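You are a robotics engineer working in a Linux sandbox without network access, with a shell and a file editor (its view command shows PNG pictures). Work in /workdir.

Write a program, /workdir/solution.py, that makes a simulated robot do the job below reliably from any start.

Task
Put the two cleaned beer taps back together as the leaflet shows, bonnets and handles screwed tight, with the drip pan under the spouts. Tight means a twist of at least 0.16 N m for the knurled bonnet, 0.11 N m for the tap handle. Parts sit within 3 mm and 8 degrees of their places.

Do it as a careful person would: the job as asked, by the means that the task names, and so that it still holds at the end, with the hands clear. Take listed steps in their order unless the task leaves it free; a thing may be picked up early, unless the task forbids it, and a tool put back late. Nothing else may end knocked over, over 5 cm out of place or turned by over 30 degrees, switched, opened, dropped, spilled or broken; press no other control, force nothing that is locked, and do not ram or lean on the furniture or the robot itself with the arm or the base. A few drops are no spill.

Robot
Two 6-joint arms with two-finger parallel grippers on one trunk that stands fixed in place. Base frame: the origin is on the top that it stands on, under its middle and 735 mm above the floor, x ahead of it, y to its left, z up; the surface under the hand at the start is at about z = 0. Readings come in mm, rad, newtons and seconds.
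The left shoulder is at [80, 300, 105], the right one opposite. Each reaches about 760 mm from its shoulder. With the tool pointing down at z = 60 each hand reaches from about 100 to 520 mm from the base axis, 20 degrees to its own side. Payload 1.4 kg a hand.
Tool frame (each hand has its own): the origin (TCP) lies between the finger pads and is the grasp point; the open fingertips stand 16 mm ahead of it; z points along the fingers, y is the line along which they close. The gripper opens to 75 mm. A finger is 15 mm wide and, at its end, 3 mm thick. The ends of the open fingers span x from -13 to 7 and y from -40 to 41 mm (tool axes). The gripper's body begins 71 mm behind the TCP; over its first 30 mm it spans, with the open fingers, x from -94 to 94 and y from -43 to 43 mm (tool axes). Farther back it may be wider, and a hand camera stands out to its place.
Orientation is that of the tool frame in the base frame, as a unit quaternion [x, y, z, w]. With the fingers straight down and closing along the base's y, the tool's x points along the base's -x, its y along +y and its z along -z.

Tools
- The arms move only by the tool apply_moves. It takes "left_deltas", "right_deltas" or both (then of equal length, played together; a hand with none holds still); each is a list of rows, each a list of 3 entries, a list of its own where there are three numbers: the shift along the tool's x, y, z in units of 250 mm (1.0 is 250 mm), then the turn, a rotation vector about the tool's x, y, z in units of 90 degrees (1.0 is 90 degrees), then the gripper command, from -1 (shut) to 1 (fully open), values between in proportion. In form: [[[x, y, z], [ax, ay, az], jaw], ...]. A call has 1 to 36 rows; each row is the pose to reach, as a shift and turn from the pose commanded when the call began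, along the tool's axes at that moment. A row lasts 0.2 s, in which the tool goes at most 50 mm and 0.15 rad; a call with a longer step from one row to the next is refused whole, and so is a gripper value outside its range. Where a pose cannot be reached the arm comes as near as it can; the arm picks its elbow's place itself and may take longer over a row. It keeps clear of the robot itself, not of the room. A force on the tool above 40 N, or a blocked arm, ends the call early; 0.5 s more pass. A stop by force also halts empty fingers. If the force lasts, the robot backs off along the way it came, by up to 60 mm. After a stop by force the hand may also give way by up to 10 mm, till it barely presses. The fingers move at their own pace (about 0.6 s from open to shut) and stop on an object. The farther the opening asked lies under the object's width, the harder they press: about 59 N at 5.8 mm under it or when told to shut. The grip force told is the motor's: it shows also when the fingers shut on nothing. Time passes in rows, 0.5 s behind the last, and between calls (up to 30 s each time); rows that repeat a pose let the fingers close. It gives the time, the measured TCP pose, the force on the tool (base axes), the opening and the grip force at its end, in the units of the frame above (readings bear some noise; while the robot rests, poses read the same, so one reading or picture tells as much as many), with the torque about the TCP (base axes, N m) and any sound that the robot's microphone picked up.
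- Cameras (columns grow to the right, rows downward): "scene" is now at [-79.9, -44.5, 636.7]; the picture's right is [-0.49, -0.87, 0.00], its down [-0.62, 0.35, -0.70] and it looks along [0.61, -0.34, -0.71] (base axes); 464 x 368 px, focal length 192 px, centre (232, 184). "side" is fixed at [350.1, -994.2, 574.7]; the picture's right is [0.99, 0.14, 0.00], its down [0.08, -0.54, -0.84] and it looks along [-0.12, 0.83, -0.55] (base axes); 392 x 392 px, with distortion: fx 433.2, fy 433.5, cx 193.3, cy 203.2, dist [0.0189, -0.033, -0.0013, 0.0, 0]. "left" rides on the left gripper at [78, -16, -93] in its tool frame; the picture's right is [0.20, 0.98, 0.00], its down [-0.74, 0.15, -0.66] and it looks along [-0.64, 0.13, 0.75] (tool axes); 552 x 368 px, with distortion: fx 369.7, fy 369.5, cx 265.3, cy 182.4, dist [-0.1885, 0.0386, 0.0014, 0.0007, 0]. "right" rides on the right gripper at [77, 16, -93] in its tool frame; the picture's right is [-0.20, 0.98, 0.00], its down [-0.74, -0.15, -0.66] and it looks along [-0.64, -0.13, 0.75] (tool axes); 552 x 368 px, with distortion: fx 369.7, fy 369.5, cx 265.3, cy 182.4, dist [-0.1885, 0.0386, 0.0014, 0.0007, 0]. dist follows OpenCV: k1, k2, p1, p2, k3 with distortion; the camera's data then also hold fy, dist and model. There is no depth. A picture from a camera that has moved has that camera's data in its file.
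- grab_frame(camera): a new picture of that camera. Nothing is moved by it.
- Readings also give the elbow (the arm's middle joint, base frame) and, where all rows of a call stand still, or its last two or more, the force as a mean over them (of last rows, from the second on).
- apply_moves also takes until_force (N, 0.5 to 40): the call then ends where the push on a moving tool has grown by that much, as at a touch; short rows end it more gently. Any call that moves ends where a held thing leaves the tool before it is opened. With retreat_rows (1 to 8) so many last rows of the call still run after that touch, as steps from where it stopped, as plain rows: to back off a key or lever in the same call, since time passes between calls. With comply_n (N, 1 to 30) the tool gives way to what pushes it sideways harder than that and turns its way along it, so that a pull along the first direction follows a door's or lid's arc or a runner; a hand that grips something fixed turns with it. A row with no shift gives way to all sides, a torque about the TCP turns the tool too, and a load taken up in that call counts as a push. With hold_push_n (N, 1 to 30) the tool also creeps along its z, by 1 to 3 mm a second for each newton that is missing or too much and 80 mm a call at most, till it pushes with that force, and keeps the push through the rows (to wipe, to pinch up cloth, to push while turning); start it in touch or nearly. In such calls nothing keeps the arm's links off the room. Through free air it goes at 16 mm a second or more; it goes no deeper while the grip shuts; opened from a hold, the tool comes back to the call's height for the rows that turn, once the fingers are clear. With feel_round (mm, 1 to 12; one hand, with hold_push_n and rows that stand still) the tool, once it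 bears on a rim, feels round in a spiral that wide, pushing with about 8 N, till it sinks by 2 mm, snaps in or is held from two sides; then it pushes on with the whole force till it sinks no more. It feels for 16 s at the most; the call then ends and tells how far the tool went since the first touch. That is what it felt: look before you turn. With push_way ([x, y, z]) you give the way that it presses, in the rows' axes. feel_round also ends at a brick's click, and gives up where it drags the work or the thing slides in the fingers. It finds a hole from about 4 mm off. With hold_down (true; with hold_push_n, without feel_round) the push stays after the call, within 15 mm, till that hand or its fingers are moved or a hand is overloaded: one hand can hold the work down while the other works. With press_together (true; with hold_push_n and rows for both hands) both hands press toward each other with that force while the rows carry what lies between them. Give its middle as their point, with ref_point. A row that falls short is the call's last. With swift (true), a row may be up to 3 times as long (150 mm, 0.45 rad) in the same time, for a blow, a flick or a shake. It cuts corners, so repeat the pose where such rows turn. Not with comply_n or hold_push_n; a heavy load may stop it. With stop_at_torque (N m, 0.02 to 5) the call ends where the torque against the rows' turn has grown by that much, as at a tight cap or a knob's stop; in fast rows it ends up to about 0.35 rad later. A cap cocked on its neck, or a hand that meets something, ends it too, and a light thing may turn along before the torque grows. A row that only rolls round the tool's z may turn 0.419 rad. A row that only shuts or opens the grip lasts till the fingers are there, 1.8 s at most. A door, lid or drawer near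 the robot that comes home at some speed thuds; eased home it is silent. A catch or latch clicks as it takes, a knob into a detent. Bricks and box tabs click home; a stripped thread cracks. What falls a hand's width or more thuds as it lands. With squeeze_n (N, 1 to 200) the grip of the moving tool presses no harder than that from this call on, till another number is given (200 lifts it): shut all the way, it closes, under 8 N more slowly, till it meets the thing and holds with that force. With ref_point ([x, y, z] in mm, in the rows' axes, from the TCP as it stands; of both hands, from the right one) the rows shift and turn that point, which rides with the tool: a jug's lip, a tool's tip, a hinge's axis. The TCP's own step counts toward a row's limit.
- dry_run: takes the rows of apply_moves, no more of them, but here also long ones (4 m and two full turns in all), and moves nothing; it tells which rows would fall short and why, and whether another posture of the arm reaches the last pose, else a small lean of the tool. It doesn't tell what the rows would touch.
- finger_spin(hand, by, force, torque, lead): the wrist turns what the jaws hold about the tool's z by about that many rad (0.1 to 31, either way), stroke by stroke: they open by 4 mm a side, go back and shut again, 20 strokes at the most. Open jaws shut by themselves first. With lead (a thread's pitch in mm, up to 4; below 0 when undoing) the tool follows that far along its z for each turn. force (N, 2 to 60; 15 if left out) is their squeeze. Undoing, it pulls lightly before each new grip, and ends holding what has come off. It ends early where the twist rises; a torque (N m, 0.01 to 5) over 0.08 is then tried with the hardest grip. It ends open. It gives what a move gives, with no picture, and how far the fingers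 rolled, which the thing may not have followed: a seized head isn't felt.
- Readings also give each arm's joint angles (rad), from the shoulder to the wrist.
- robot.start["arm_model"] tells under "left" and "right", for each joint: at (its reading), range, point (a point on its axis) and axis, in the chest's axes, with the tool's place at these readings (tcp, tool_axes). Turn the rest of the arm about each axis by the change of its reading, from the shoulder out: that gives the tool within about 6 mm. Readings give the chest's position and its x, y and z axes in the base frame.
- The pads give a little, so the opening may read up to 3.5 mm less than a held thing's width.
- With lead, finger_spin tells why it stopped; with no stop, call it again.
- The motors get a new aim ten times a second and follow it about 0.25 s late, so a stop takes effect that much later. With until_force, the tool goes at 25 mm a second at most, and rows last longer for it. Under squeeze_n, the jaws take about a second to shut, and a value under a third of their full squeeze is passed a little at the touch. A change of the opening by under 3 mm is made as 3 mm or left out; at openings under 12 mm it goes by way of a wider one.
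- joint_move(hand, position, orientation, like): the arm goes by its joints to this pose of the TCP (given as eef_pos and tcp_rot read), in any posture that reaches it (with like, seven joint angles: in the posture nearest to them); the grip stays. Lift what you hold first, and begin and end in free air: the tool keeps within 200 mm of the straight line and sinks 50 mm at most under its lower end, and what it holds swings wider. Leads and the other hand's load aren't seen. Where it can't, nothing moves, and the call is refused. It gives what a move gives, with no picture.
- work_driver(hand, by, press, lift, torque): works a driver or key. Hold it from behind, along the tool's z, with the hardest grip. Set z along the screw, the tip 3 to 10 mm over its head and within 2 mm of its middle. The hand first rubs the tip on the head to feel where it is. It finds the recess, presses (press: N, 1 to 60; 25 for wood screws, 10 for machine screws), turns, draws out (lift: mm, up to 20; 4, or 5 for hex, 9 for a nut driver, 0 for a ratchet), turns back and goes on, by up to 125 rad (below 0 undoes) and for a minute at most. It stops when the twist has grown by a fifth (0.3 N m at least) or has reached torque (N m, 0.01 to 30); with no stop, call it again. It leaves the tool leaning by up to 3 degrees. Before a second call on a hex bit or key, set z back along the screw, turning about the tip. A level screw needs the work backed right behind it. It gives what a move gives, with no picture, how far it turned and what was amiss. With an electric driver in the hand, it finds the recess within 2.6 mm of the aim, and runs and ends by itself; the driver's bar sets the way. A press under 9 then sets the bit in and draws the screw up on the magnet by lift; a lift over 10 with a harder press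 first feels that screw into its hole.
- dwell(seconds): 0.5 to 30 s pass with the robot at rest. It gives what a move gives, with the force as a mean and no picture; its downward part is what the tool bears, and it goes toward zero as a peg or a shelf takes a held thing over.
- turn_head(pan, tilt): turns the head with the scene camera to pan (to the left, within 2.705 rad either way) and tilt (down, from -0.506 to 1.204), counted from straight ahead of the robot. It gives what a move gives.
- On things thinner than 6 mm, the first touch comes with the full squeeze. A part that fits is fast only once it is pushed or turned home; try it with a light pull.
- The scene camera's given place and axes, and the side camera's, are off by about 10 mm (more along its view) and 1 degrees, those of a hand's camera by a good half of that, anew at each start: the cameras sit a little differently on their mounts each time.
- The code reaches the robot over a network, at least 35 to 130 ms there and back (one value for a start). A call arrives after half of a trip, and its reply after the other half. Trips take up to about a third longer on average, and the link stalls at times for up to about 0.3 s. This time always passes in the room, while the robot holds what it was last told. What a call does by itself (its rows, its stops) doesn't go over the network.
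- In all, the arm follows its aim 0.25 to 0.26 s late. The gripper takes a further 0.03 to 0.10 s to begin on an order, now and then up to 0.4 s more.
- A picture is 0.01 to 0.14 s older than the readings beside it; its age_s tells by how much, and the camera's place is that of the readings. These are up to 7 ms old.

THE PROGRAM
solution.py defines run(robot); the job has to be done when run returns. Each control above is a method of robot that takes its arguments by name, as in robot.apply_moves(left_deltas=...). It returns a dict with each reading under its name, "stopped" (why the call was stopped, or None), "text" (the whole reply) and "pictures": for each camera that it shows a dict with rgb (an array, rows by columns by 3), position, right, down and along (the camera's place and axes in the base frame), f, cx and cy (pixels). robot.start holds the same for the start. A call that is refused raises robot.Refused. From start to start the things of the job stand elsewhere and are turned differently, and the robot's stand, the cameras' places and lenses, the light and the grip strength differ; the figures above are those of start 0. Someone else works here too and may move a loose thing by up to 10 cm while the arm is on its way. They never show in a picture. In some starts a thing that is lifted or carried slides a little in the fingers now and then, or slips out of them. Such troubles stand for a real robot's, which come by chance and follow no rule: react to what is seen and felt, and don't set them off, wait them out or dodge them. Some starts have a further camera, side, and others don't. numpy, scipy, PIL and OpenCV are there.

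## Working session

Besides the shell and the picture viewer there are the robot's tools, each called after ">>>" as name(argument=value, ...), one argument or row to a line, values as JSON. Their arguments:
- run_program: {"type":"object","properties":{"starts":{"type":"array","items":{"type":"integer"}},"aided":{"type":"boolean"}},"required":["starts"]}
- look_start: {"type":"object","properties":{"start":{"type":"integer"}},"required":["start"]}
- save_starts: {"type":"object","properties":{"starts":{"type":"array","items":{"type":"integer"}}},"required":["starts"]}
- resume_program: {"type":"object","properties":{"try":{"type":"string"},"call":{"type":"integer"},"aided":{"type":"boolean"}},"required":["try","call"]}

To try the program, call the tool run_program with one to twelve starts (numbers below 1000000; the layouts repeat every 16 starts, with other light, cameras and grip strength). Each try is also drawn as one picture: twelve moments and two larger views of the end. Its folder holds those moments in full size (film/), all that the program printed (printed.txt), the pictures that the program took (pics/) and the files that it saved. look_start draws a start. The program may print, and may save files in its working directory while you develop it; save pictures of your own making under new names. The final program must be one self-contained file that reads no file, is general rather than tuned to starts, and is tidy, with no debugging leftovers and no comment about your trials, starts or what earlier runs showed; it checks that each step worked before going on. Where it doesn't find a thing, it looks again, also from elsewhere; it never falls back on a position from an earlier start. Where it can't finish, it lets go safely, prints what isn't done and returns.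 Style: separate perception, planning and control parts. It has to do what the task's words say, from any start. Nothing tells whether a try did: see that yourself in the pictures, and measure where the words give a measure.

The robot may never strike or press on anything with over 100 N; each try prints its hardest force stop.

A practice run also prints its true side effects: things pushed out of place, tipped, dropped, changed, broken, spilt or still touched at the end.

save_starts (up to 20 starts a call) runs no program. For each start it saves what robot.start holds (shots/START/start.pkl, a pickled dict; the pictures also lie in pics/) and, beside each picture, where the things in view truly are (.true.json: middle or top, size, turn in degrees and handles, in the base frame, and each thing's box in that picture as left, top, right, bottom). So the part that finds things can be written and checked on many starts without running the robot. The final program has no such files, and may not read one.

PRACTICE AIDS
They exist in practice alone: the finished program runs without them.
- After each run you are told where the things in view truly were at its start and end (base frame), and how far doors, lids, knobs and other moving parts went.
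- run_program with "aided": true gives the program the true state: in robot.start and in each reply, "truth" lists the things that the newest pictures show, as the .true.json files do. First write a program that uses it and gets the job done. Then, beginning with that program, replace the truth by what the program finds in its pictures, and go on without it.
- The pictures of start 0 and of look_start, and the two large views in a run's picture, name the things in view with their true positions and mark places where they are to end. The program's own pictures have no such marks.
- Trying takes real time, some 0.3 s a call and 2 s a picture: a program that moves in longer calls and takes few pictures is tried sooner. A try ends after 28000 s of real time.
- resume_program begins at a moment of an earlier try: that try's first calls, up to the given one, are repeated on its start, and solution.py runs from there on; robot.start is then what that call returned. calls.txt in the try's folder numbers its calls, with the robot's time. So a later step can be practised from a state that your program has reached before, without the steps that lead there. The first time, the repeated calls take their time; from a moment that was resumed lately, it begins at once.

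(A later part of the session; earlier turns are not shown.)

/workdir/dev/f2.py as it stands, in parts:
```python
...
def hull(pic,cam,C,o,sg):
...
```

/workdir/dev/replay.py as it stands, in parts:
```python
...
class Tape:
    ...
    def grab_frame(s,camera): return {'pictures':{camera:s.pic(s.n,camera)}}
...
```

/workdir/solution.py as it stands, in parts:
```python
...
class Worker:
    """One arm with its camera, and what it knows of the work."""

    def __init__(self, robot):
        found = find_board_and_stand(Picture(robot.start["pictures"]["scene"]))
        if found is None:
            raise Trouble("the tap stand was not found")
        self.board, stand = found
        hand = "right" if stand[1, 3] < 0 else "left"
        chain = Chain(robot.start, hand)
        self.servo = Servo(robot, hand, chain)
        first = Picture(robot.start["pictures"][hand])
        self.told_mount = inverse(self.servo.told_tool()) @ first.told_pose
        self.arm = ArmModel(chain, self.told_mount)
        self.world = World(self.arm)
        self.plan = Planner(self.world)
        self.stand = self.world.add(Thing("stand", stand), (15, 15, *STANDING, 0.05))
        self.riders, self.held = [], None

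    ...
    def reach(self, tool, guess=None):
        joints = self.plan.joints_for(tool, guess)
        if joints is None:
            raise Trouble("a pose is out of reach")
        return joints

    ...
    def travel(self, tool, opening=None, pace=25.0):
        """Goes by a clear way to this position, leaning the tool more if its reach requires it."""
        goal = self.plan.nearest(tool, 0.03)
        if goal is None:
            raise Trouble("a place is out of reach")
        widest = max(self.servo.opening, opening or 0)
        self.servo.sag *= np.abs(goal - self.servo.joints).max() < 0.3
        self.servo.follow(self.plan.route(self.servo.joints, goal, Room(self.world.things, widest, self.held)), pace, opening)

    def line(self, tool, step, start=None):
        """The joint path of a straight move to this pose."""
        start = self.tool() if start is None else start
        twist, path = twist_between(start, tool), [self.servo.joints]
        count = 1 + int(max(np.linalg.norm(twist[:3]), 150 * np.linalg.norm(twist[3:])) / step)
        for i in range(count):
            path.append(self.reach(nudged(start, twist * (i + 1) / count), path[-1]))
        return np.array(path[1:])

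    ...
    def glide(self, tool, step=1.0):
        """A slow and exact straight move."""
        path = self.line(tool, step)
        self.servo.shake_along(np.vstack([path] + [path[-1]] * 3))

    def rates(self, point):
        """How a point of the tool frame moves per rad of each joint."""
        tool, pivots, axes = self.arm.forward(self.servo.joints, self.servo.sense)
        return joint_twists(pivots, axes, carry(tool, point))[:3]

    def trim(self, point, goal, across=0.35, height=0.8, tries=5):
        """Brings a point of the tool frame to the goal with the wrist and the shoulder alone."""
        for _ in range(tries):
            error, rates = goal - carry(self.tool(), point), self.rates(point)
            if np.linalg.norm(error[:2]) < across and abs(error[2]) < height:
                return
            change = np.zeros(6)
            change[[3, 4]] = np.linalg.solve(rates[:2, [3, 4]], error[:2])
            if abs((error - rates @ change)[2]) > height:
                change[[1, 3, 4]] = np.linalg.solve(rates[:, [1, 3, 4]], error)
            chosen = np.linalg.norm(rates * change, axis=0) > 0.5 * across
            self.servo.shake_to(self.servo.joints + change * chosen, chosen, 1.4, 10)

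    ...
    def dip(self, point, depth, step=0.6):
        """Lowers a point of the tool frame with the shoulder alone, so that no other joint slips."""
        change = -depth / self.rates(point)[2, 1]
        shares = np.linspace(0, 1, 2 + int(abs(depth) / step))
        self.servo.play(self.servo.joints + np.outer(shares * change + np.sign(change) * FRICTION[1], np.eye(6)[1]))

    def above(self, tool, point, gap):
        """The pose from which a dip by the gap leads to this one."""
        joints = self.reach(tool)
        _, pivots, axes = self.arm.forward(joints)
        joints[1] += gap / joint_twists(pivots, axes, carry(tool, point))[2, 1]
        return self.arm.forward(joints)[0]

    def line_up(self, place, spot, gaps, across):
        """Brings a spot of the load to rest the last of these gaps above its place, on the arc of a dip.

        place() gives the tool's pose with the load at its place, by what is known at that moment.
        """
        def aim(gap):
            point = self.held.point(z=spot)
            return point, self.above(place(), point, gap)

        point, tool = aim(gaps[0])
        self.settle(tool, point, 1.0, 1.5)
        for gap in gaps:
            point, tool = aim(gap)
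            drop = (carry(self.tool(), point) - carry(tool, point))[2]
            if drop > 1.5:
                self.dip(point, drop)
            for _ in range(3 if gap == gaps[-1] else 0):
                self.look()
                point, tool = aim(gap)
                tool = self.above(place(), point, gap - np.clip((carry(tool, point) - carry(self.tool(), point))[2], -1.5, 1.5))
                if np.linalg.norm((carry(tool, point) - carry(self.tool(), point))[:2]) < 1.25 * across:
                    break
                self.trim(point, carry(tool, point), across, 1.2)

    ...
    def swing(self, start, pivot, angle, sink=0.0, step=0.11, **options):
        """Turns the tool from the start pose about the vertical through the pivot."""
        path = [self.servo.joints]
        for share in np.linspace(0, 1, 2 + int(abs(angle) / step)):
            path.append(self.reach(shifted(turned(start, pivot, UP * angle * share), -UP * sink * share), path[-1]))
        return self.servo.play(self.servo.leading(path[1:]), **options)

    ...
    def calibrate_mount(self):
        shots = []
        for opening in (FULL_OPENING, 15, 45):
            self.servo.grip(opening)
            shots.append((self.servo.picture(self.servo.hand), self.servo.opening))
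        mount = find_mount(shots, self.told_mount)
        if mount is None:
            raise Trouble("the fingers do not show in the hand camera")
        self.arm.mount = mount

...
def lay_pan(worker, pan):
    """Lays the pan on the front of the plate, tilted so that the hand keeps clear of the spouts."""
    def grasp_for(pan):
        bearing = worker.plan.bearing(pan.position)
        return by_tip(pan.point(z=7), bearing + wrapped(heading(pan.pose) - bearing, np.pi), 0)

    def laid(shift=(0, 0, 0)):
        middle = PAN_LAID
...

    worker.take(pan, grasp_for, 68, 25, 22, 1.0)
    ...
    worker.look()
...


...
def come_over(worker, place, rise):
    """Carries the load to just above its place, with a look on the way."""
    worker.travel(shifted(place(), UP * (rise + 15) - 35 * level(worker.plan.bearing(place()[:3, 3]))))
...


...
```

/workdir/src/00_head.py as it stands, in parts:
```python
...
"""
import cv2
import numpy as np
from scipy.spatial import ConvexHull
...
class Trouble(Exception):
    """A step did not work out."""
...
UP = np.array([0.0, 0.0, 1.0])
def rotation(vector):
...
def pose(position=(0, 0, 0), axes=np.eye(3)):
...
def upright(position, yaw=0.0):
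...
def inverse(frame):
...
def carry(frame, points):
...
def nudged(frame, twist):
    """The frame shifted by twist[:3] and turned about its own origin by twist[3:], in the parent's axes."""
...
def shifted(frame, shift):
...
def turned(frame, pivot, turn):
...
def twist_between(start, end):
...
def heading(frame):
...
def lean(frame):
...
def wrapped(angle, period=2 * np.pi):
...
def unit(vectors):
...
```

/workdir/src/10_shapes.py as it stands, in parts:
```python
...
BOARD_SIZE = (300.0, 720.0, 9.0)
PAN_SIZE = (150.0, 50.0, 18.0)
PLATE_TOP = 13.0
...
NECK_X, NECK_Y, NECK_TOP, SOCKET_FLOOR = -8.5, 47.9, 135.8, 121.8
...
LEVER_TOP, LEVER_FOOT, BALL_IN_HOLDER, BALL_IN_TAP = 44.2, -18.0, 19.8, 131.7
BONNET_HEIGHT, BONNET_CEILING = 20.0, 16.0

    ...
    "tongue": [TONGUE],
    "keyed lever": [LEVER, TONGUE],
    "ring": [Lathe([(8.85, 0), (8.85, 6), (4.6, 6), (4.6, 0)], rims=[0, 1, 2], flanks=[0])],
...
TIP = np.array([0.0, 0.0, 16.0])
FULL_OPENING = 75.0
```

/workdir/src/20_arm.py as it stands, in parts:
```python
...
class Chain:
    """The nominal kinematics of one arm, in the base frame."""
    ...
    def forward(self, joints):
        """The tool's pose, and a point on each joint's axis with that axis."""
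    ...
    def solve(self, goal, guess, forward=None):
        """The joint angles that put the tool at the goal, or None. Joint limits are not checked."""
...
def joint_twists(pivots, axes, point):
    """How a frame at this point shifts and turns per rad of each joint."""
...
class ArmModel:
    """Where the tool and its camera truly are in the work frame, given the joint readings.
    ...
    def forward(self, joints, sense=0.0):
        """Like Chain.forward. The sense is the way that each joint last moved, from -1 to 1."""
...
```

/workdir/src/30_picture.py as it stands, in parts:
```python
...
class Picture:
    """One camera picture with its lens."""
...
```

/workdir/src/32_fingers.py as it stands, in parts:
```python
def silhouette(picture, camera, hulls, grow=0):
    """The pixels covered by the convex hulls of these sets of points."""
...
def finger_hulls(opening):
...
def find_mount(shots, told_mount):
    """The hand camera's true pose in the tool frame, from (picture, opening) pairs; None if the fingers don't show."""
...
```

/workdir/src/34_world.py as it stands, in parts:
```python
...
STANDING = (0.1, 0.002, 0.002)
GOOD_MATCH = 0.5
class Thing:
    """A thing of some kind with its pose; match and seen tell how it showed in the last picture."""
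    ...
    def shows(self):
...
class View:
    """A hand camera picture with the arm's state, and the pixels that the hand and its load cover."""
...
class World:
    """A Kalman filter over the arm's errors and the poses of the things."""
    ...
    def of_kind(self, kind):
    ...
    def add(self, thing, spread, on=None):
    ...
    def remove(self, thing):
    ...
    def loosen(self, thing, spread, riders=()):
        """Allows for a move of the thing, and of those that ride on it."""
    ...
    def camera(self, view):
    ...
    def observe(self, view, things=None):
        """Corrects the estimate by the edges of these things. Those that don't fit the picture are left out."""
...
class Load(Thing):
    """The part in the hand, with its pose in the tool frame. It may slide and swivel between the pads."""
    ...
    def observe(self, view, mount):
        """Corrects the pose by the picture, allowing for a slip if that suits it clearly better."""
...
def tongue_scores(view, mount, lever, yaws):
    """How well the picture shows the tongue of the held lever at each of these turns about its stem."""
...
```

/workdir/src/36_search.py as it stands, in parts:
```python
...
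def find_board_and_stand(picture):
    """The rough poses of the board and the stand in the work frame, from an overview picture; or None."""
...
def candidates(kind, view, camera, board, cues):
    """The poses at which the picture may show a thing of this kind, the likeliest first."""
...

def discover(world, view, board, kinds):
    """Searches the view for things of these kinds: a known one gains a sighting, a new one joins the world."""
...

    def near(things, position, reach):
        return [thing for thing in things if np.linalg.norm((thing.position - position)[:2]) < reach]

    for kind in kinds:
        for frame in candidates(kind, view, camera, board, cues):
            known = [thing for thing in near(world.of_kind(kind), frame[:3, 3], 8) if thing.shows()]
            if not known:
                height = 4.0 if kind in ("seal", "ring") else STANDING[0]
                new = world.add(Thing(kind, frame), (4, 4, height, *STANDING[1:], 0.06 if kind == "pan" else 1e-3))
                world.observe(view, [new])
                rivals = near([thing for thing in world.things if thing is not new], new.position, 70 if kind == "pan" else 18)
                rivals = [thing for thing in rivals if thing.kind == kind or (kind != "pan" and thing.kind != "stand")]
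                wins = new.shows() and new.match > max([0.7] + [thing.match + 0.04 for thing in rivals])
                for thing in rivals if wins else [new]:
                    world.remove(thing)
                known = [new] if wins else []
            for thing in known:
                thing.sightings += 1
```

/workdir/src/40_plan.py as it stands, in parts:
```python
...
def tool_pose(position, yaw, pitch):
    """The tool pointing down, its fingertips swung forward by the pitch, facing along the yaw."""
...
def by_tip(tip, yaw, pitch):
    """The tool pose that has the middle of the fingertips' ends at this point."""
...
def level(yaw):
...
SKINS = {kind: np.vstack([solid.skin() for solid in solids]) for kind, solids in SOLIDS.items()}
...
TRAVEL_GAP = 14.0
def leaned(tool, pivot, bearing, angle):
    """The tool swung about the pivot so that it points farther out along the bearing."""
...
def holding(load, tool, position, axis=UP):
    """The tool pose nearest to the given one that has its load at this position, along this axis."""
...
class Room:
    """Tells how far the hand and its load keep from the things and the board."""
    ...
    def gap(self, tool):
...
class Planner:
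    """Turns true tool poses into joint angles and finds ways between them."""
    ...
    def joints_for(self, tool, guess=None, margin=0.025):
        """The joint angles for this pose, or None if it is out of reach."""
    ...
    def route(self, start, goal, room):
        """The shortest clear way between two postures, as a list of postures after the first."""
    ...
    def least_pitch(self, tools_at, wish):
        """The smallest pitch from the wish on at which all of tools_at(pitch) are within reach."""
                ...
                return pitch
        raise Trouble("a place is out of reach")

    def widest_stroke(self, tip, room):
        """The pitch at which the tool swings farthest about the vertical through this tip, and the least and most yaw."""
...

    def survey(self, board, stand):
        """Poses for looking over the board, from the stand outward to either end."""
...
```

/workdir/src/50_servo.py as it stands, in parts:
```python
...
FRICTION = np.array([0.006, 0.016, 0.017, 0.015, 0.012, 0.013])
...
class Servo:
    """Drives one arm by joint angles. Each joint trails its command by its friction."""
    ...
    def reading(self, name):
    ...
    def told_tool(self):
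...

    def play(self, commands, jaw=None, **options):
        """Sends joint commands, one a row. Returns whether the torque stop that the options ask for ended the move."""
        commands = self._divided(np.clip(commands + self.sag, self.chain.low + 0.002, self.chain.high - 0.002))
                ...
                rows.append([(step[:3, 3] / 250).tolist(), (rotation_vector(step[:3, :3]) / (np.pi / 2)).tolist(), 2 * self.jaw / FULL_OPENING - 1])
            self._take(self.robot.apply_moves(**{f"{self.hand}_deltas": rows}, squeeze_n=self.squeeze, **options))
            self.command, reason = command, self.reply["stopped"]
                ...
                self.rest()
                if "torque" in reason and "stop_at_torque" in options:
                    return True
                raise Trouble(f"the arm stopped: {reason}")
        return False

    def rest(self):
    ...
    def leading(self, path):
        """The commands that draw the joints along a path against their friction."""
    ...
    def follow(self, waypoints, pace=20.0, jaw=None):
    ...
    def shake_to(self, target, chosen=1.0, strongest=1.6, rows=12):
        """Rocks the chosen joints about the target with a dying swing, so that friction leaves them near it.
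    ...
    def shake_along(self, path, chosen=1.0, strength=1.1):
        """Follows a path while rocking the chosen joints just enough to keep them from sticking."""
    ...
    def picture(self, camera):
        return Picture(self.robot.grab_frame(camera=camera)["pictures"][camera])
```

View /workdir/tmp/m.png

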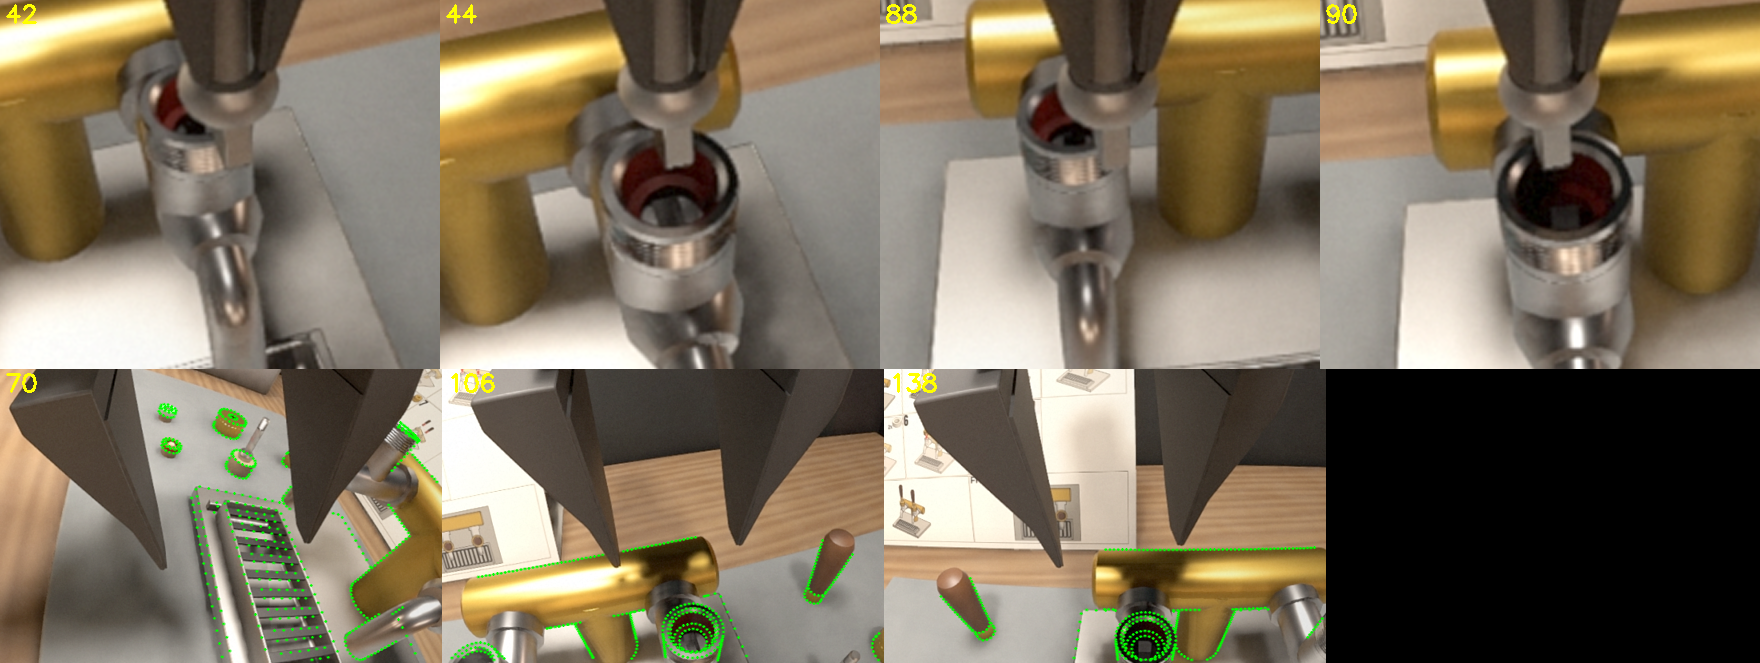

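```bash
cd /workdir && cp -r src tmp/src_021 && cat > src/60_work.py <<'E'
# ======================================================================================
# Control: looking, carrying and fitting
# ======================================================================================

PARTS = {"pan": 1, "bonnet": 2, "handle": 2, "holder": 2, "lever": 2, "seal": 2, "ring": 2}

# The fingertips' height on the part, its width there, the opening and the force, and how far above it the open fingers pass.
Grip = namedtuple("Grip", "height width opening force clear")
GRIPS = {
    "pan": Grip(7, 50, 68, 25, 22),
    "seal": Grip(1, 17, 30, 8, 12),
    "lever": Grip(10, 7.5, 30, 20, 42),
    "ring": Grip(0.5, 17, 30, 12, 14),
    "bonnet": Grip(4, 35, 52, 20, 24),
    "handle": Grip(40, 25, 46, 24, 54),
}


def overview(robot):
    """The rough poses of the board and the stand, from the head camera."""
    found = find_board_and_stand(Picture(robot.start["pictures"]["scene"]))
    for pan in (-0.7, -0.3, 0.3, 0.7):
        if found is None:
            robot.turn_head(pan=pan, tilt=0.85)
            found = find_board_and_stand(Picture(robot.grab_frame(camera="scene")["pictures"]["scene"]))
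    if found is None:
        raise Trouble("the tap stand was not found")
    return found


class Worker:
    """One arm with its camera, and what it knows of the work."""

    def __init__(self, robot):
        self.board, stand = overview(robot)
        hand = "right" if stand[1, 3] < 0 else "left"
        chain = Chain(robot.start, hand)
        self.servo = Servo(robot, hand, chain)
        first = Picture(robot.start["pictures"][hand])
        self.told_mount = inverse(self.servo.told_tool()) @ first.told_pose
        self.arm = ArmModel(chain, self.told_mount)
        self.world = World(self.arm)
        self.plan = Planner(self.world)
        self.stand = self.world.add(Thing("stand", stand), (15, 15, *STANDING, 0.05))
        self.fitted, self.held, self.taken_from, self.missed_at = {}, None, None, None

    def tool(self):
        return self.arm.forward(self.servo.joints, self.servo.sense)[0]

    def reach(self, tool, guess=None):
        joints = self.plan.joints_for(tool, guess)
        if joints is None:
            raise Trouble("a pose is out of reach")
        return joints

    def view(self):
        servo = self.servo
        picture = servo.picture(servo.hand)
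        joints = servo.chain.solve(picture.told_pose @ inverse(self.told_mount), servo.joints)
        fingers = silhouette(picture, self.arm.mount, finger_hulls(servo.opening), 3)
        return View(picture, servo.joints if joints is None else joints, servo.sense, fingers)

    def look(self):
        if self.has_dropped():
            raise Trouble(f"the {self.held.kind} is not in the fingers")
        view = self.view()
        if self.held:
            self.held.observe(view, self.arm.mount)
        self.world.observe(view)
        return view

    def has_dropped(self):
        return self.held is not None and self.servo.opening < 0.6 * GRIPS[self.taken_from.kind].width

    # ---- moving

    def travel(self, tool, opening=None, pace=25.0):
        """Goes by a clear way to this position, leaning the tool more if its reach requires it."""
        goal = self.plan.nearest(tool, 0.03)
        if goal is None:
            raise Trouble("a place is out of reach")
        widest = max(self.servo.opening, opening or 0)
        self.servo.sag *= np.abs(goal - self.servo.joints).max() < 0.3
        self.servo.follow(self.plan.route(self.servo.joints, goal, Room(self.world.things, widest, self.held)), pace, opening)

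    def line(self, tool, step):
        """The joint path of a straight move to this pose."""
        start = self.tool()
        twist, path = twist_between(start, tool), [self.servo.joints]
        count = 1 + int(max(np.linalg.norm(twist[:3]), 150 * np.linalg.norm(twist[3:])) / step)
        for i in range(count):
            path.append(self.reach(nudged(start, twist * (i + 1) / count), path[-1]))
        return np.array(path[1:])

    def slide(self, tool, step=4.0):
        self.servo.play(self.servo.leading(self.line(tool, step)))

    def rise(self, height):
        """Goes straight up, leaning the tool more if its reach requires it."""
        joints = self.plan.nearest(shifted(self.tool(), UP * height), 0.035)
        if joints is None:
            raise Trouble("the hand can't rise")
        self.slide(self.arm.forward(joints)[0])

    def glide(self, tool, step=1.0):
        """A slow and exact straight move."""
        path = self.line(tool, step)
        self.servo.shake_along(np.vstack([path] + [path[-1]] * 3))

    def rates(self, point):
        """How a point of the tool frame moves per rad of each joint."""
        tool, pivots, axes = self.arm.forward(self.servo.joints, self.servo.sense)
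        return joint_twists(pivots, axes, carry(tool, point))[:3]

    def trim(self, point, goal, across=0.35, height=0.8, tries=5):
        """Brings a point of the tool frame to the goal with the wrist and the shoulder alone."""
        for _ in range(tries):
            error, rates = goal - carry(self.tool(), point), self.rates(point)
            if np.linalg.norm(error[:2]) < across and abs(error[2]) < height:
                return
            change = np.zeros(6)
            change[[3, 4]] = np.linalg.solve(rates[:2, [3, 4]], error[:2])
            if abs((error - rates @ change)[2]) > height:
                change[[1, 3, 4]] = np.linalg.solve(rates[:, [1, 3, 4]], error)
            chosen = np.linalg.norm(rates * change, axis=0) > 0.5 * across
            self.servo.shake_to(self.servo.joints + change * chosen, chosen, 1.4, 10)

    def settle(self, tool, point, across=0.35, height=0.8):
        target = self.reach(tool, self.servo.joints)
        if self.servo.shake_to(target) > 0.007:
            self.servo.shake_to(target)
        self.trim(point, carry(tool, point), across, height)

    def dip(self, point, depth, step=0.8):
        """Lowers a point of the tool frame with the shoulder alone, so that no other joint slips."""
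        change = -depth / self.rates(point)[2, 1]
        shares = np.linspace(0, 1, 2 + int(abs(depth) / step))
        self.servo.play(self.servo.joints + np.outer(shares * change + np.sign(change) * FRICTION[1], np.eye(6)[1]))

    def above(self, tool, point, gap):
        """The pose from which a dip by the gap leads to this one."""
        joints = self.reach(tool)
        _, pivots, axes = self.arm.forward(joints)
        joints[1] += gap / joint_twists(pivots, axes, carry(tool, point))[2, 1]
        return self.arm.forward(joints)[0]

    def line_up(self, place, spot, gaps, across):
        """Brings a spot of the load to rest the last of these gaps above its place, on the arc of a dip.

        place() gives the tool's pose with the load at its place, by what is known at that moment.
        """
        def aim(gap):
            point = self.held.point(z=spot)
            return point, self.above(place(), point, gap)

        point, tool = aim(gaps[0])
        self.settle(tool, point, 1.0, 1.5)
        point, tool = aim(gaps[1])
        self.dip(point, (carry(self.tool(), point) - carry(tool, point))[2], 1.5)
        for _ in range(4):
            self.look()
            point, tool = aim(gaps[1])
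            point, tool = aim(gaps[1] - np.clip((carry(tool, point) - carry(self.tool(), point))[2], -1.5, 1.5))
            if np.linalg.norm((carry(tool, point) - carry(self.tool(), point))[:2]) < 1.25 * across:
                return
            self.trim(point, carry(tool, point), across, 1.2)

    def height_of(self, spot):
        return carry(self.tool(), self.held.point(z=spot))[2]

    def lower(self, spot, height):
        """Dips a spot of the load to this height."""
        self.dip(self.held.point(z=spot), self.height_of(spot) - height)

    def swing(self, start, pivot, angle, sink=0.0):
        """Turns the tool from the start pose about the vertical through the pivot."""
        path = [self.servo.joints]
        for share in np.linspace(0, 1, 2 + int(abs(angle) / 0.12)):
            path.append(self.reach(shifted(turned(start, pivot, UP * angle * share), -UP * sink * share), path[-1]))
        self.servo.play(self.servo.leading(path[1:]))

    # ---- finding

    def calibrate_mount(self, tool):
        """Finds how the camera sits on the hand, from the fingers in its pictures."""
        for pitch in (0.0, 0.3, 0.6):
            self.travel(leaned(tool, tool[:3, 3], self.plan.bearing(tool[:3, 3]), pitch))
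            shots = []
            for opening in (FULL_OPENING, 15, 45):
                self.servo.grip(opening)
                shots.append((self.servo.picture(self.servo.hand), self.servo.opening))
            mount = find_mount(shots, self.told_mount)
            if mount is not None:
                self.arm.mount = mount
                return
        raise Trouble("the fingers do not show in the hand camera")

    def survey(self):
        stops = self.plan.survey(self.board, self.stand.pose)
        swing = self.plan.bearing(self.tool()[:3, 3]) - self.plan.bearing(stops[0][:3, 3])
        self.calibrate_mount(turned(stops[0], self.plan.foot, UP * swing))
        for index, stop in enumerate(stops):
            self.travel(stop, FULL_OPENING, 30)
            view = self.look()
            if index:
                discover(self.world, view, self.board, PARTS)
        for kind, number in PARTS.items():
            for thing in sorted(self.world.of_kind(kind), key=lambda thing: -thing.sightings)[number:]:
                self.world.remove(thing)

    def missing(self):
        return [kind for kind, number in PARTS.items() if len(self.world.of_kind(kind)) < number]

    def find(self, kind):
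        """The loose parts of a kind. Missing ones are looked for: near where one was missed, then all over the board."""
        stops = [] if self.missed_at is None else self.plan.around(self.missed_at)
        for stop in stops + self.plan.survey(self.board, self.stand.pose, 30):
            if kind not in self.missing():
                break
            self.travel(stop, FULL_OPENING, 30)
            discover(self.world, self.look(), self.board, self.missing())
        if kind in self.missing():
            raise Trouble(f"a {kind} was not found")
        return [thing for thing in self.world.of_kind(kind) if thing not in self.fitted.values()]

    def nearest(self, kind, point):
        return min(self.find(kind), key=lambda thing: np.linalg.norm(thing.position - point))

    def miss(self, part):
        """Forgets a part that is not where it should be, along with what it stood in."""
        self.missed_at = part.position
        self.fitted = {key: thing for key, thing in self.fitted.items() if thing is not part}
        for thing in list(self.world.things):
            if thing is part or (thing.kind == "holder" and np.linalg.norm(thing.position - part.position) < 30 and not thing.shows()):
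                self.world.remove(thing)
        raise Trouble(f"the {part.kind} is not where it should be")

    # ---- taking and leaving

    def take(self, part, pitch, yaws, across=0.5):
        """Grips a part, facing along that of the yaws which leaves the hand most room."""
        grip = GRIPS[part.kind]
        room = Room([thing for thing in self.world.things if thing is not part], grip.opening)
        turn = self.plan.roomiest(part.point(z=grip.height), yaws, pitch, room) - heading(part.pose)

        def grasp(rise=0.0):
            return by_tip(part.point(z=grip.height) + UP * rise, heading(part.pose) + turn, pitch)

        self.world.loosen(part, (0.7, 0.7, 0, 0, 0, 0))
        for rise in (grip.clear + 45, grip.clear):
            self.travel(grasp(rise), grip.opening)
            self.look()
            if not part.shows():
                self.miss(part)
        self.glide(grasp(), 2.0)
        self.look()
        self.trim(TIP, carry(grasp(), TIP), across, max(across, 0.7))
        self.servo.grip(0, grip.force)
        frame = inverse(self.tool()) @ part.pose
        grip_point = carry(frame, UP * (grip.height + 4))
        self.world.remove(part)
        self.held, self.taken_from = Load(part.kind, shifted(frame, [0, -grip_point[1], 0]), grip_point * [1, 0, 1]), (part)
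        self.look()

    def let_go(self, frame, spread, on=None):
        """Opens the fingers; the part is taken to come to rest near this pose."""
        part = Thing(self.taken_from.kind, frame)
        self.servo.grip(GRIPS[part.kind].opening)
        self.servo.sag[:] = 0
        self.held = None
        return self.world.add(part, spread, on)

    def put_back(self):
        """Returns the load to where it was taken from."""
        home = self.taken_from.pose
        grip, foot = GRIPS[self.taken_from.kind], min(hull[:, 2].min() for hull in hulls_of(self.held.kind))
        tool = tool_pose(0, heading(self.taken_from.grasp) + np.pi, lean(self.taken_from.grasp @ np.diag([-1, 1, -1, 1])))

        def place():
            return holding(self.held, tool, home[:3, 3] + UP * (4 - foot / 4))

        if np.linalg.norm((self.tool() - place())[:2, 3]) > 10:
            self.travel(shifted(place(), UP * (20 - foot)))
            self.look()
        self.line_up(place, foot, (12, 9), 0.7)
        self.lower(0, home[2, 3] - 0.5)
        part = self.let_go(upright(home[:3, 3], heading(self.tool() @ self.held.pose)), (1, 1, 0.5, 0.02, 0.02, 0.02))
        self.rise(grip.clear)
        return part

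    def recover(self):
        """Empties the hand after trouble and brings it into free air."""
        if self.has_dropped():
            self.missed_at, self.held = carry(self.tool(), TIP) * [1, 1, 0], None
        if self.held:
            self.put_back()
        self.servo.grip(min(FULL_OPENING, max(self.servo.opening + 16, 30)))
        self.servo.sag[:] = 0
        self.rise(30)
E
python - <<'E'
p='src/60_work.py'; s=open(p).read()
s=s.replace("grip_point * [1, 0, 1]), (part)\n","grip_point * [1, 0, 1]), part\n        self.taken_with = grasp()\n")
s=s.replace('''        tool = tool_pose(0, heading(self.taken_from.grasp) + np.pi, lean(self.taken_from.grasp @ np.diag([-1, 1, -1, 1])))
''','')
s=s.replace("holding(self.held, tool, home","holding(self.held, self.taken_with, home")
s=s.replace("min(hull[:, 2].min() for hull in hulls_of(self.held.kind))","SKINS[self.held.kind][:, 2].min()")
s=s.replace("self.fitted, self.held, self.taken_from, self.missed_at = {}, None, None, None","self.fitted = {}\n        self.held = self.taken_from = self.taken_with = self.missed_at = None")
s=s.replace('''        grip, foot = GRIPS[self.taken_from.kind], SKINS[self.held.kind][:, 2].min()
''','''        grip, foot = GRIPS[self.taken_from.kind], LEVER_FOOT if self.taken_from.kind == "lever" else 0
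''')
s=s.replace("home[:3, 3] + UP * (4 - foot / 4))","home[:3, 3] + UP * (3 - foot / 3.5))")
open(p,'w').write(s)

p='src/00_head.py'; s=open(p).read()
s=s.replace('import cv2\n','from collections import namedtuple\n\nimport cv2\n'); open(p,'w').write(s)

p='src/50_servo.py'; s=open(p).read()
s=s.replace('''    def play(self, commands, jaw=None, **options):
        """Sends joint commands, one a row. Returns whether the torque stop that the options ask for ended the move."""''','''    def play(self, commands, jaw=None):
        """Sends joint commands, one a row, and an opening for the fingers."""''')
s=s.replace(", squeeze_n=self.squeeze, **options))",", squeeze_n=self.squeeze))")
s=s.replace('''                if "torque" in reason and "stop_at_torque" in options:
                    return True
                raise Trouble(f"the arm stopped: {reason}")
        return False
''','''                raise Trouble(f"the arm {reason}")
''')
open(p,'w').write(s)

p='src/40_plan.py'; s=open(p).read()
a=s.index("    def survey(self, board, stand):")
s=s[:a]+'''    def roomiest(self, tip, yaws, pitch, room):
        """The yaw with which the tool comes down to this tip most freely; the earlier ones are preferred."""
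        def merit(yaw):
            tools = [by_tip(tip + UP * rise, yaw, pitch) for rise in (0, 15, 40)]
            if any(self.joints_for(tool, margin=0.08) is None for tool in tools):
                return -np.inf
            return sum(min(room.gap(tool), 12) for tool in tools) - 0.5 * list(yaws).index(yaw)

        return max(yaws, key=merit)

    def outlook(self, bearing, distance, height, pitch):
        return tool_pose(self.foot + distance * level(bearing) + UP * height, bearing, np.radians(pitch))

    def survey(self, board, stand, rise=0):
        """Poses for looking over the board, from the stand outward to either end."""
        ends = sorted(self.bearing(carry(board, [0, side * BOARD_SIZE[1] / 2, 0])) for side in (1, -1))
        middle = self.bearing(stand[:3, 3])
        outward = [np.linspace(middle, end, 4)[1:] for end in (ends[1] - 0.1, ends[0] + 0.05)]
        stops = [(middle, 205, 16), (middle, 165, 6)]
        for bearings in outward:
            stops += [(bearing, 205, 18) for bearing in bearings] + [(bearing + 0.1, 165, 6) for bearing in bearings[::-1]]
        return [self.outlook(bearing, 215 - rise / 2, height + rise, pitch) for bearing, height, pitch in stops]

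    def around(self, point):
        """Poses for looking at the board around a point, those with no room for the hand left out."""
        bearing, distance = self.bearing(point), np.linalg.norm((point - self.foot)[:2])
        stops = [self.outlook(bearing + turn, max(190, distance - back), 150, 8)
                 for turn, back in ((0, 60), (0, 130), (0.25, 80), (-0.25, 80), (0, -10))]
        room = Room(self.world.things, FULL_OPENING)
        return [stop for stop in stops if room.gap(stop) > TRAVEL_GAP]
'''
open(p,'w').write(s)

p='src/36_search.py'; s=open(p).read()
old=s[s.index("    def near(things, position, reach):"):s.index("            known = [thing for thing in near(world.of_kind(kind)")]
s=s.replace(old,'''    for kind in kinds:
        if kind == "lever":
            discover_levers(world, view)
            continue
        for frame in candidates(kind, view, camera, board, cues):
''')
s=s.replace('''if thing.kind == kind or (kind != "pan" and thing.kind != "stand")]''','''if thing.kind == kind or (kind != "pan" and thing.kind not in ("stand", "lever"))]''')
s=s.replace('''def discover(world, view, board, kinds):''','''def near(things, position, reach):
    return [thing for thing in things if np.linalg.norm((thing.position - position)[:2]) < reach]


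def discover_levers(world, view):
    """Looks for levers that stand in the holders in view."""
    for holder in world.of_kind("holder"):
        if holder.shows() and not near(world.of_kind("lever"), holder.position, 15):
            lever = world.add(Thing("lever", upright(holder.point(z=BALL_IN_HOLDER))), (0.4, 0.4, 0.3, 0.03, 0.03, 1e-3), holder)
            world.observe(view, [lever])
            if not (lever.shows() and lever.match > 0.6):
                world.remove(lever)
    for lever in world.of_kind("lever"):
        lever.sightings += lever.shows()


def discover(world, view, board, kinds):''')
open(p,'w').write(s)
E
cat > src/70_steps.py <<'E'
# ======================================================================================
# The steps of the leaflet
# ======================================================================================

PAN_TILT, PAN_LAID, PAN_PLACE = np.radians(25), -68.0, -48.8
TURNS = np.array([0.0, 0.5, -0.5, 1.0, -1.0])

# The thread's lead, the part's height when it is home, the least twist in N m, and the turn in rad that is more than enough.
Thread = namedtuple("Thread", "lead home twist turn")
THREADS = {"bonnet": Thread(1.5, 123.6, 0.16, 36), "handle": Thread(1.25, 162.3, 0.11, 30)}


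def on_axis(worker, side, height):
    return worker.stand.point(NECK_X, side * NECK_Y, height)


def in_stand(worker, thing):
    return inverse(worker.stand.pose) @ thing.pose


def lay_pan(worker):
    """Lays the pan on the front of the plate, tilted so that the hand keeps clear of the spouts."""
    def laid(shift):
        frame = pose((PAN_LAID, 0, PLATE_TOP + (PAN_LAID + 85) * np.tan(PAN_TILT) + 0.5), rotation([0, -PAN_TILT, 0]))
        options = [worker.stand.pose @ shifted(frame, shift) @ upright(0, yaw) @ inverse(worker.held.pose) for yaw in (np.pi / 2, -np.pi / 2)]
        return max(options, key=lambda tool: -tool[:3, 0] @ worker.stand.pose[:3, 1])

    pan = worker.find("pan")[0]
    bearing = worker.plan.bearing(pan.position)
    along = wrapped(heading(pan.pose) - bearing, np.pi)
    worker.take(pan, 0, bearing + np.array([along, along - np.copysign(np.pi, along)]), 1.0)
    worker.rise(30)
    worker.look()
    worker.travel(laid((-45, 0, 22)), pace=15)
    worker.look()
    worker.settle(laid((-18, 0, 7)), TIP, 1.5, 2.5)
    worker.look()
    worker.glide(laid((0, 0, 4)))
    worker.look()
    worker.trim(TIP, carry(laid((0, 0, 1)), TIP), 1.0, 1.5, 2)
    frame = worker.stand.pose @ upright((PAN_LAID, 0, PLATE_TOP), np.pi / 2)
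    worker.fitted["pan"] = worker.let_go(frame, (4, 3, 2, 0.02, 0.03, 0.03), worker.stand)
    worker.rise(22)


def shove(worker, axes, start, end):
    """Pushes with the ends of the shut fingers from one point to another. All is given in the stand's frame."""
    def at(point):
        return worker.stand.pose @ pose(point - axes @ TIP, axes)

    way, aim, aloft = unit(end - start), end, start - 32 * axes[:, 2]
    worker.travel(at(aloft), 20)
    worker.servo.grip(0, 10)
    worker.look()
    worker.glide(at(start), 3)
    worker.settle(at(start), TIP, 1.0, 1.0)
    for _ in range(4):
        worker.glide(at(aim), 1.5)
        lack = (end - carry(inverse(worker.stand.pose) @ worker.tool(), TIP)) @ way
        if lack < 0.7:
            break
        aim = aim + way * min(lack, 4)
    worker.slide(at(end - 8 * way))
    worker.slide(at(aloft))


def push_pan(worker):
    """Pushes the pan to the middle between the rails and back under the spouts."""
    pan = worker.fitted["pan"]
    for _ in range(6):
        for across in (-20, 20):
            worker.travel(worker.stand.pose @ by_tip((-112, across, 85), 0, np.radians(10)), FULL_OPENING)
            worker.look()
        if not pan.shows():
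            worker.miss(pan)
        frame = in_stand(worker, pan)
        x, y, z = frame[:3, 3]
        if abs(y) > 1.6:
            side = np.sign(y)
            end = np.array([x - 5, side * (PAN_SIZE[0] / 2 + 4.2), PLATE_TOP + 14])
            shove(worker, tool_pose(0, 0, np.radians(38))[:3, :3], end + [0, y + side * 7, 0], end)
            x, y = x, 0
        elif x < PAN_PLACE - 1.6 or abs(wrapped(heading(frame) - np.pi / 2, np.pi)) > 0.05:
            end = np.array([PAN_PLACE - PAN_SIZE[1] / 2 - 2.6, 0, PLATE_TOP + 8])
            axes = rotation([0, -PAN_TILT, 0]) @ tool_pose(0, np.pi / 2, 0)[:3, :3]
            shove(worker, axes, end + [x - PAN_PLACE - 8, 0, 0], end)
            x = PAN_PLACE
        elif z < PLATE_TOP + 2:
            return
        worker.world.remove(pan)
        pan.pose = worker.stand.pose @ upright((x, y, PLATE_TOP), np.pi / 2)
        worker.world.add(pan, (2.5, 2, 1, 0.01, 0.02, 0.03), worker.stand)
        worker.world.loosen(worker.stand, (0.5, 0.5, 0, 0, 0, 0.003), worker.fitted.values())
    raise Trouble("the pan did not get to its place")


def take_for_tap(worker, kind, side, highest, wish):
    """Takes a round part, leaning the tool as it must to hold the part at the highest level. Returns the tool's pose there."""
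    plan, top = worker.plan, on_axis(worker, side, highest + GRIPS[kind].height)
    pitch = plan.least_pitch(lambda pitch: [by_tip(top, plan.bearing(top), pitch)], np.radians(wish))
    part = worker.nearest(kind, top)
    worker.take(part, pitch, plan.bearing(part.position) + TURNS, 0.45 if kind in ("seal", "ring") else 0.7)
    worker.rise(20)
    worker.look()
    return tool_pose(top, plan.bearing(top), pitch)


def come_over(worker, place, rise):
    """Carries the load to just above its place, with a look on the way."""
    worker.travel(shifted(place(), UP * (rise + 15) - 35 * level(worker.plan.bearing(place()[:3, 3]))))
    worker.look()
    worker.travel(shifted(place(), UP * rise), pace=10)
    worker.look()


def leave_on_tap(worker, side, height, spread):
    """Lets the load go; it should come to rest at this height."""
    part = worker.let_go(upright(on_axis(worker, side, height)), (0.3, 0.3, spread, 0.02, 0.02, 1e-3), worker.stand)
    worker.fitted[part.kind, side] = part
    return part


def inspect(worker, part, side, height, least=GOOD_MATCH):
    """Looks at a part on a tap, from up to three sides. Tells whether it shows at this height."""
    worker.rise(8)
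    for turn in (0, 0.45 * side, -0.3 * side):
        yaw = worker.plan.bearing(part.position) + turn
        worker.travel(by_tip(on_axis(worker, side, NECK_TOP + 40) - 35 * level(yaw), yaw, np.radians(12)), 50)
        worker.look()
        if part.shows() and part.match > least and abs(in_stand(worker, part)[2, 3] - height) < 3:
            return True
    return False


def fit_seal(worker, side):
    tool = take_for_tap(worker, "seal", side, NECK_TOP + 10, 4)

    def place():
        return holding(worker.held, tool, on_axis(worker, side, NECK_TOP))

    come_over(worker, place, 12)
    worker.line_up(place, 0, (6, 3), 0.35)
    worker.lower(0, NECK_TOP - 1.5)
    seal = leave_on_tap(worker, side, SOCKET_FLOOR, 1)
    if not inspect(worker, seal, side, SOCKET_FLOOR, 0.65):
        worker.miss(seal)


def take_lever(worker, side, pitch):
    """Takes a lever with its tongue along the fingers' blades, as the slot will need it."""
    lever, yaws = worker.nearest("lever", on_axis(worker, side, 0)), [heading(worker.stand.pose)]
    for _ in range(3):
        worker.take(lever, pitch, yaws)
        trials, scores = np.radians(np.arange(-90, 90, 3)), 0
        for rise in (18, 8, 8):
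            worker.rise(rise)
            scores = scores + tongue_scores(worker.look(), worker.arm.mount, worker.held, trials)
        worker.held.kind, worker.held.pose = "keyed lever", worker.held.pose @ upright(0, trials[scores.argmax()])
        tongue = heading(worker.tool() @ worker.held.pose)
        if abs(wrapped(tongue - heading(worker.tool()), np.pi)) < 0.4:
            return
        lever, yaws = worker.put_back(), tongue + np.array([0, np.pi])
    raise Trouble("the lever's tongue could not be turned along the slot")


def fit_lever(worker, side):
    plan, slot = worker.plan, heading(worker.stand.pose)
    pitch = plan.least_pitch(lambda pitch: [by_tip(on_axis(worker, side, NECK_TOP + 40), slot + turn, pitch) for turn in (-0.45, 0, 0.45)], np.radians(8))

    def place(height=SOCKET_FLOOR - LEVER_FOOT, aside=0.0):
        tool = holding(worker.held, tool_pose(0, slot, pitch), worker.stand.point(NECK_X, side * NECK_Y + aside, height))
        frame = tool @ worker.held.pose
        return turned(tool, frame[:3, 3], UP * wrapped(heading(worker.stand.pose) - heading(frame), np.pi))

    take_lever(worker, side, pitch)
    come_over(worker, place, 26)
    for attempt, aside in enumerate((0, 0, 0.5, -0.5, 1.0, -1.0)):
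        worker.line_up(lambda: place(aside=aside), LEVER_FOOT, (9 if attempt else 20, 6), 0.3)
        worker.lower(LEVER_FOOT, SOCKET_FLOOR - 4)
        worker.glide(place(BALL_IN_TAP - 1, aside), 0.7)
        if worker.height_of(LEVER_FOOT) < SOCKET_FLOOR - 3.5:
            break
        worker.glide(shifted(place(), UP * 9))
    else:
        raise Trouble("the lever's tongue did not enter the slot")
    lever = leave_on_tap(worker, side, BALL_IN_TAP, 1.5)
    if not inspect(worker, lever, side, BALL_IN_TAP):
        worker.miss(lever)


def pass_over_stem(worker, tool, side, spot, clear, across):
    """Brings the hole at a spot of the load over the end of the lever's stem, from this far above."""
    lever = worker.fitted["lever", side]

    def place():
        return holding(worker.held, tool, lever.point(z=LEVER_TOP) - UP * (spot + 1))

    come_over(worker, place, clear + 5)
    worker.line_up(place, spot, (clear, 4), across)
    worker.lower(spot, lever.point(z=LEVER_TOP - 4)[2])
    worker.world.loosen(lever, (0, 0, 0, 0.015, 0.015, 0))


def fit_ring(worker, side):
    tool = take_for_tap(worker, "ring", side, BALL_IN_TAP + LEVER_TOP + 12, 8)
    pass_over_stem(worker, tool, side, 0, 8, 0.4)
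    worker.glide(holding(worker.held, tool, on_axis(worker, side, NECK_TOP + 6)), 1.5)
    worker.look()
    ring = leave_on_tap(worker, side, RING_IN_TAP, 1.5)
    if not inspect(worker, ring, side, RING_IN_TAP):
        worker.miss(ring)


def put_bonnet(worker, side):
    tool = take_for_tap(worker, "bonnet", side, BALL_IN_TAP + LEVER_TOP + 10, 8)

    def place():
        return holding(worker.held, tool, on_axis(worker, side, NECK_TOP))

    pass_over_stem(worker, tool, side, BONNET_CEILING, 22, 0.6)
    worker.glide(shifted(place(), UP * 8), 1.2)
    worker.line_up(place, 0, (8, 4), 0.4)
    worker.lower(0, BONNET_ON_THREAD - 1.5)
    worker.look()
    if worker.height_of(0) > BONNET_ON_THREAD + 2.5:
        worker.glide(shifted(place(), UP * 45), 2)
        raise Trouble("the bonnet did not go over the neck")
    leave_on_tap(worker, side, BONNET_ON_THREAD, 1)


def put_handle(worker, side):
    tool = take_for_tap(worker, "handle", side, BALL_IN_TAP + LEVER_TOP + 14, 20)
    pass_over_stem(worker, tool, side, 0, 8, 0.4)
    worker.glide(holding(worker.held, tool, on_axis(worker, side, HANDLE_ON_THREAD - 0.5)), 0.7)
    worker.look()
    if worker.height_of(0) > HANDLE_ON_THREAD + 5:
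        worker.rise(15)
        raise Trouble("the handle did not go over the stem")
    leave_on_tap(worker, side, HANDLE_ON_THREAD, 1.5)


def screw_tight(worker, kind, side):
    """Turns a part down its thread stroke by stroke, until the twist has grown well beyond what is asked."""
    part, thread, grip, servo = worker.fitted[kind, side], THREADS[kind], GRIPS[kind], worker.servo

    def tip():
        return on_axis(worker, side, in_stand(worker, part)[2, 3] + grip.height)

    others = [thing for thing in worker.world.things if thing is not worker.stand and thing not in near(worker.world.things, tip(), 30)]
    pitch, last, first = worker.plan.widest_stroke(tip(), Room(others, grip.opening))
    yaw, twists, growth = worker.plan.bearing(tip()), [], 0.0
    worker.travel(by_tip(tip(), yaw, pitch), grip.opening, 10)
    for _ in range(int(thread.turn / (first - last)) + 1):
        worker.world.loosen(part, (0, 0, 0.5, 0.005, 0.005, 0))
        worker.look()
        if np.linalg.norm(tip() - carry(worker.tool(), TIP)) > 2.5:
            servo.shake_to(worker.reach(by_tip(tip(), yaw, pitch), servo.joints), rows=8)
        spot, force = tip(), None
        while yaw - last > 0.04 and growth < 1.8 * thread.twist:
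            seated = growth > 0.09
            if force != (2 if seated else 1) * grip.force:
                force = (2 if seated else 1) * grip.force
                servo.grip(0, force)
            angle = min(0.05 if seated else 0.47, yaw - last)
            sink = UP * thread.lead * angle / (2 * np.pi)
            worker.swing(by_tip(spot, yaw, pitch), spot, -angle, sink[2])
            yaw, spot = yaw - angle, spot - sink
            twists.append(servo.reading("torque")[2])
            growth = twists[-1] - min(np.median(twists), 0.22)
        servo.grip(grip.opening)
        if growth >= 1.8 * thread.twist:
            break
        worker.swing(by_tip(spot, yaw, pitch), spot, first - yaw)
        yaw = first
    else:
        raise Trouble(f"the {kind} did not get tight")
    worker.world.loosen(part, (0, 0, 0.5, 0.005, 0.005, 0))
    worker.look()
    worker.rise(grip.clear / 2)
    if in_stand(worker, part)[2, 3] > thread.home + 1.5:
        raise Trouble(f"the {kind} is stuck before it is home")
E
cat > src/80_job.py <<'E'
# ======================================================================================
# The job
# ======================================================================================

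MOST_TRIES = 5
TAPS = {"right": -1, "left": 1}


def leaflet():
    """The tasks in their order: a name, the key of the part, and the steps that put it in place and finish it."""
    tasks = [("drip pan", "pan", lay_pan, push_pan)]
    for kind, put in (("seal", fit_seal), ("lever", fit_lever), ("ring", fit_ring), ("bonnet", put_bonnet), ("handle", put_handle)):
        for tap, side in TAPS.items():
            finish = partial(screw_tight, kind=kind, side=side) if kind in THREADS else None
            tasks.append((f"{kind} of the {tap} tap", (kind, side), partial(put, side=side), finish))
    return tasks


def carry_out(worker, key, put, finish):
    """Does one task, beginning anew after trouble."""
    for tries_left in reversed(range(MOST_TRIES)):
        try:
            if key not in worker.fitted:
                put(worker)
            if finish:
                finish(worker)
            return
        except Trouble:
            if not tries_left:
                raise
            worker.recover()


def withdraw(worker):
    """Leaves the hand empty and well away from the taps."""
    try:
        worker.recover()
        worker.travel(worker.plan.outlook(worker.plan.bearing(worker.stand.position) - 0.5, 200, 200, 20), FULL_OPENING)
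    except (Trouble, worker.servo.robot.Refused) as trouble:
        worker.servo.grip(FULL_OPENING)
        print(f"The hand could not withdraw: {trouble}.")


def run(robot):
    tasks, worker = leaflet(), None
    try:
        worker = Worker(robot)
        worker.survey()
        while tasks:
            carry_out(worker, *tasks[0][1:])
            tasks.pop(0)
        print("Both taps are put together and the drip pan is in place.")
    except (Trouble, robot.Refused) as trouble:
        print(f"Stopped because {trouble}. Not done: {', '.join(task[0] for task in tasks)}.")
    if worker:
        withdraw(worker)
E
python - <<'E'
p='src/00_head.py'; s=open(p).read()
s=s.replace('from collections import namedtuple\n','from collections import namedtuple\nfrom functools import partial\n'); open(p,'w').write(s)
p='src/10_shapes.py'; s=open(p).read()
s=s.replace("BONNET_HEIGHT, BONNET_CEILING = 20.0, 16.0","RING_IN_TAP, BONNET_CEILING, BONNET_ON_THREAD, HANDLE_ON_THREAD = 134.2, 16.0, 128.3, 165.3"); open(p,'w').write(s)
E
cat dev/build.py; grep -n BONNET_HEIGHT src/*.py
```

```text
"""concatenate src into a module; usage: build.py out [extra files]"""
import glob,sys
def source(extra=()):
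    return ''.join(open(f).read() for f in sorted(glob.glob('/workdir/src/*.py'))+list(extra)).rstrip()+'\n'
if __name__=='__main__':
    open(sys.argv[1],'w').write(source(sys.argv[2:]))
```

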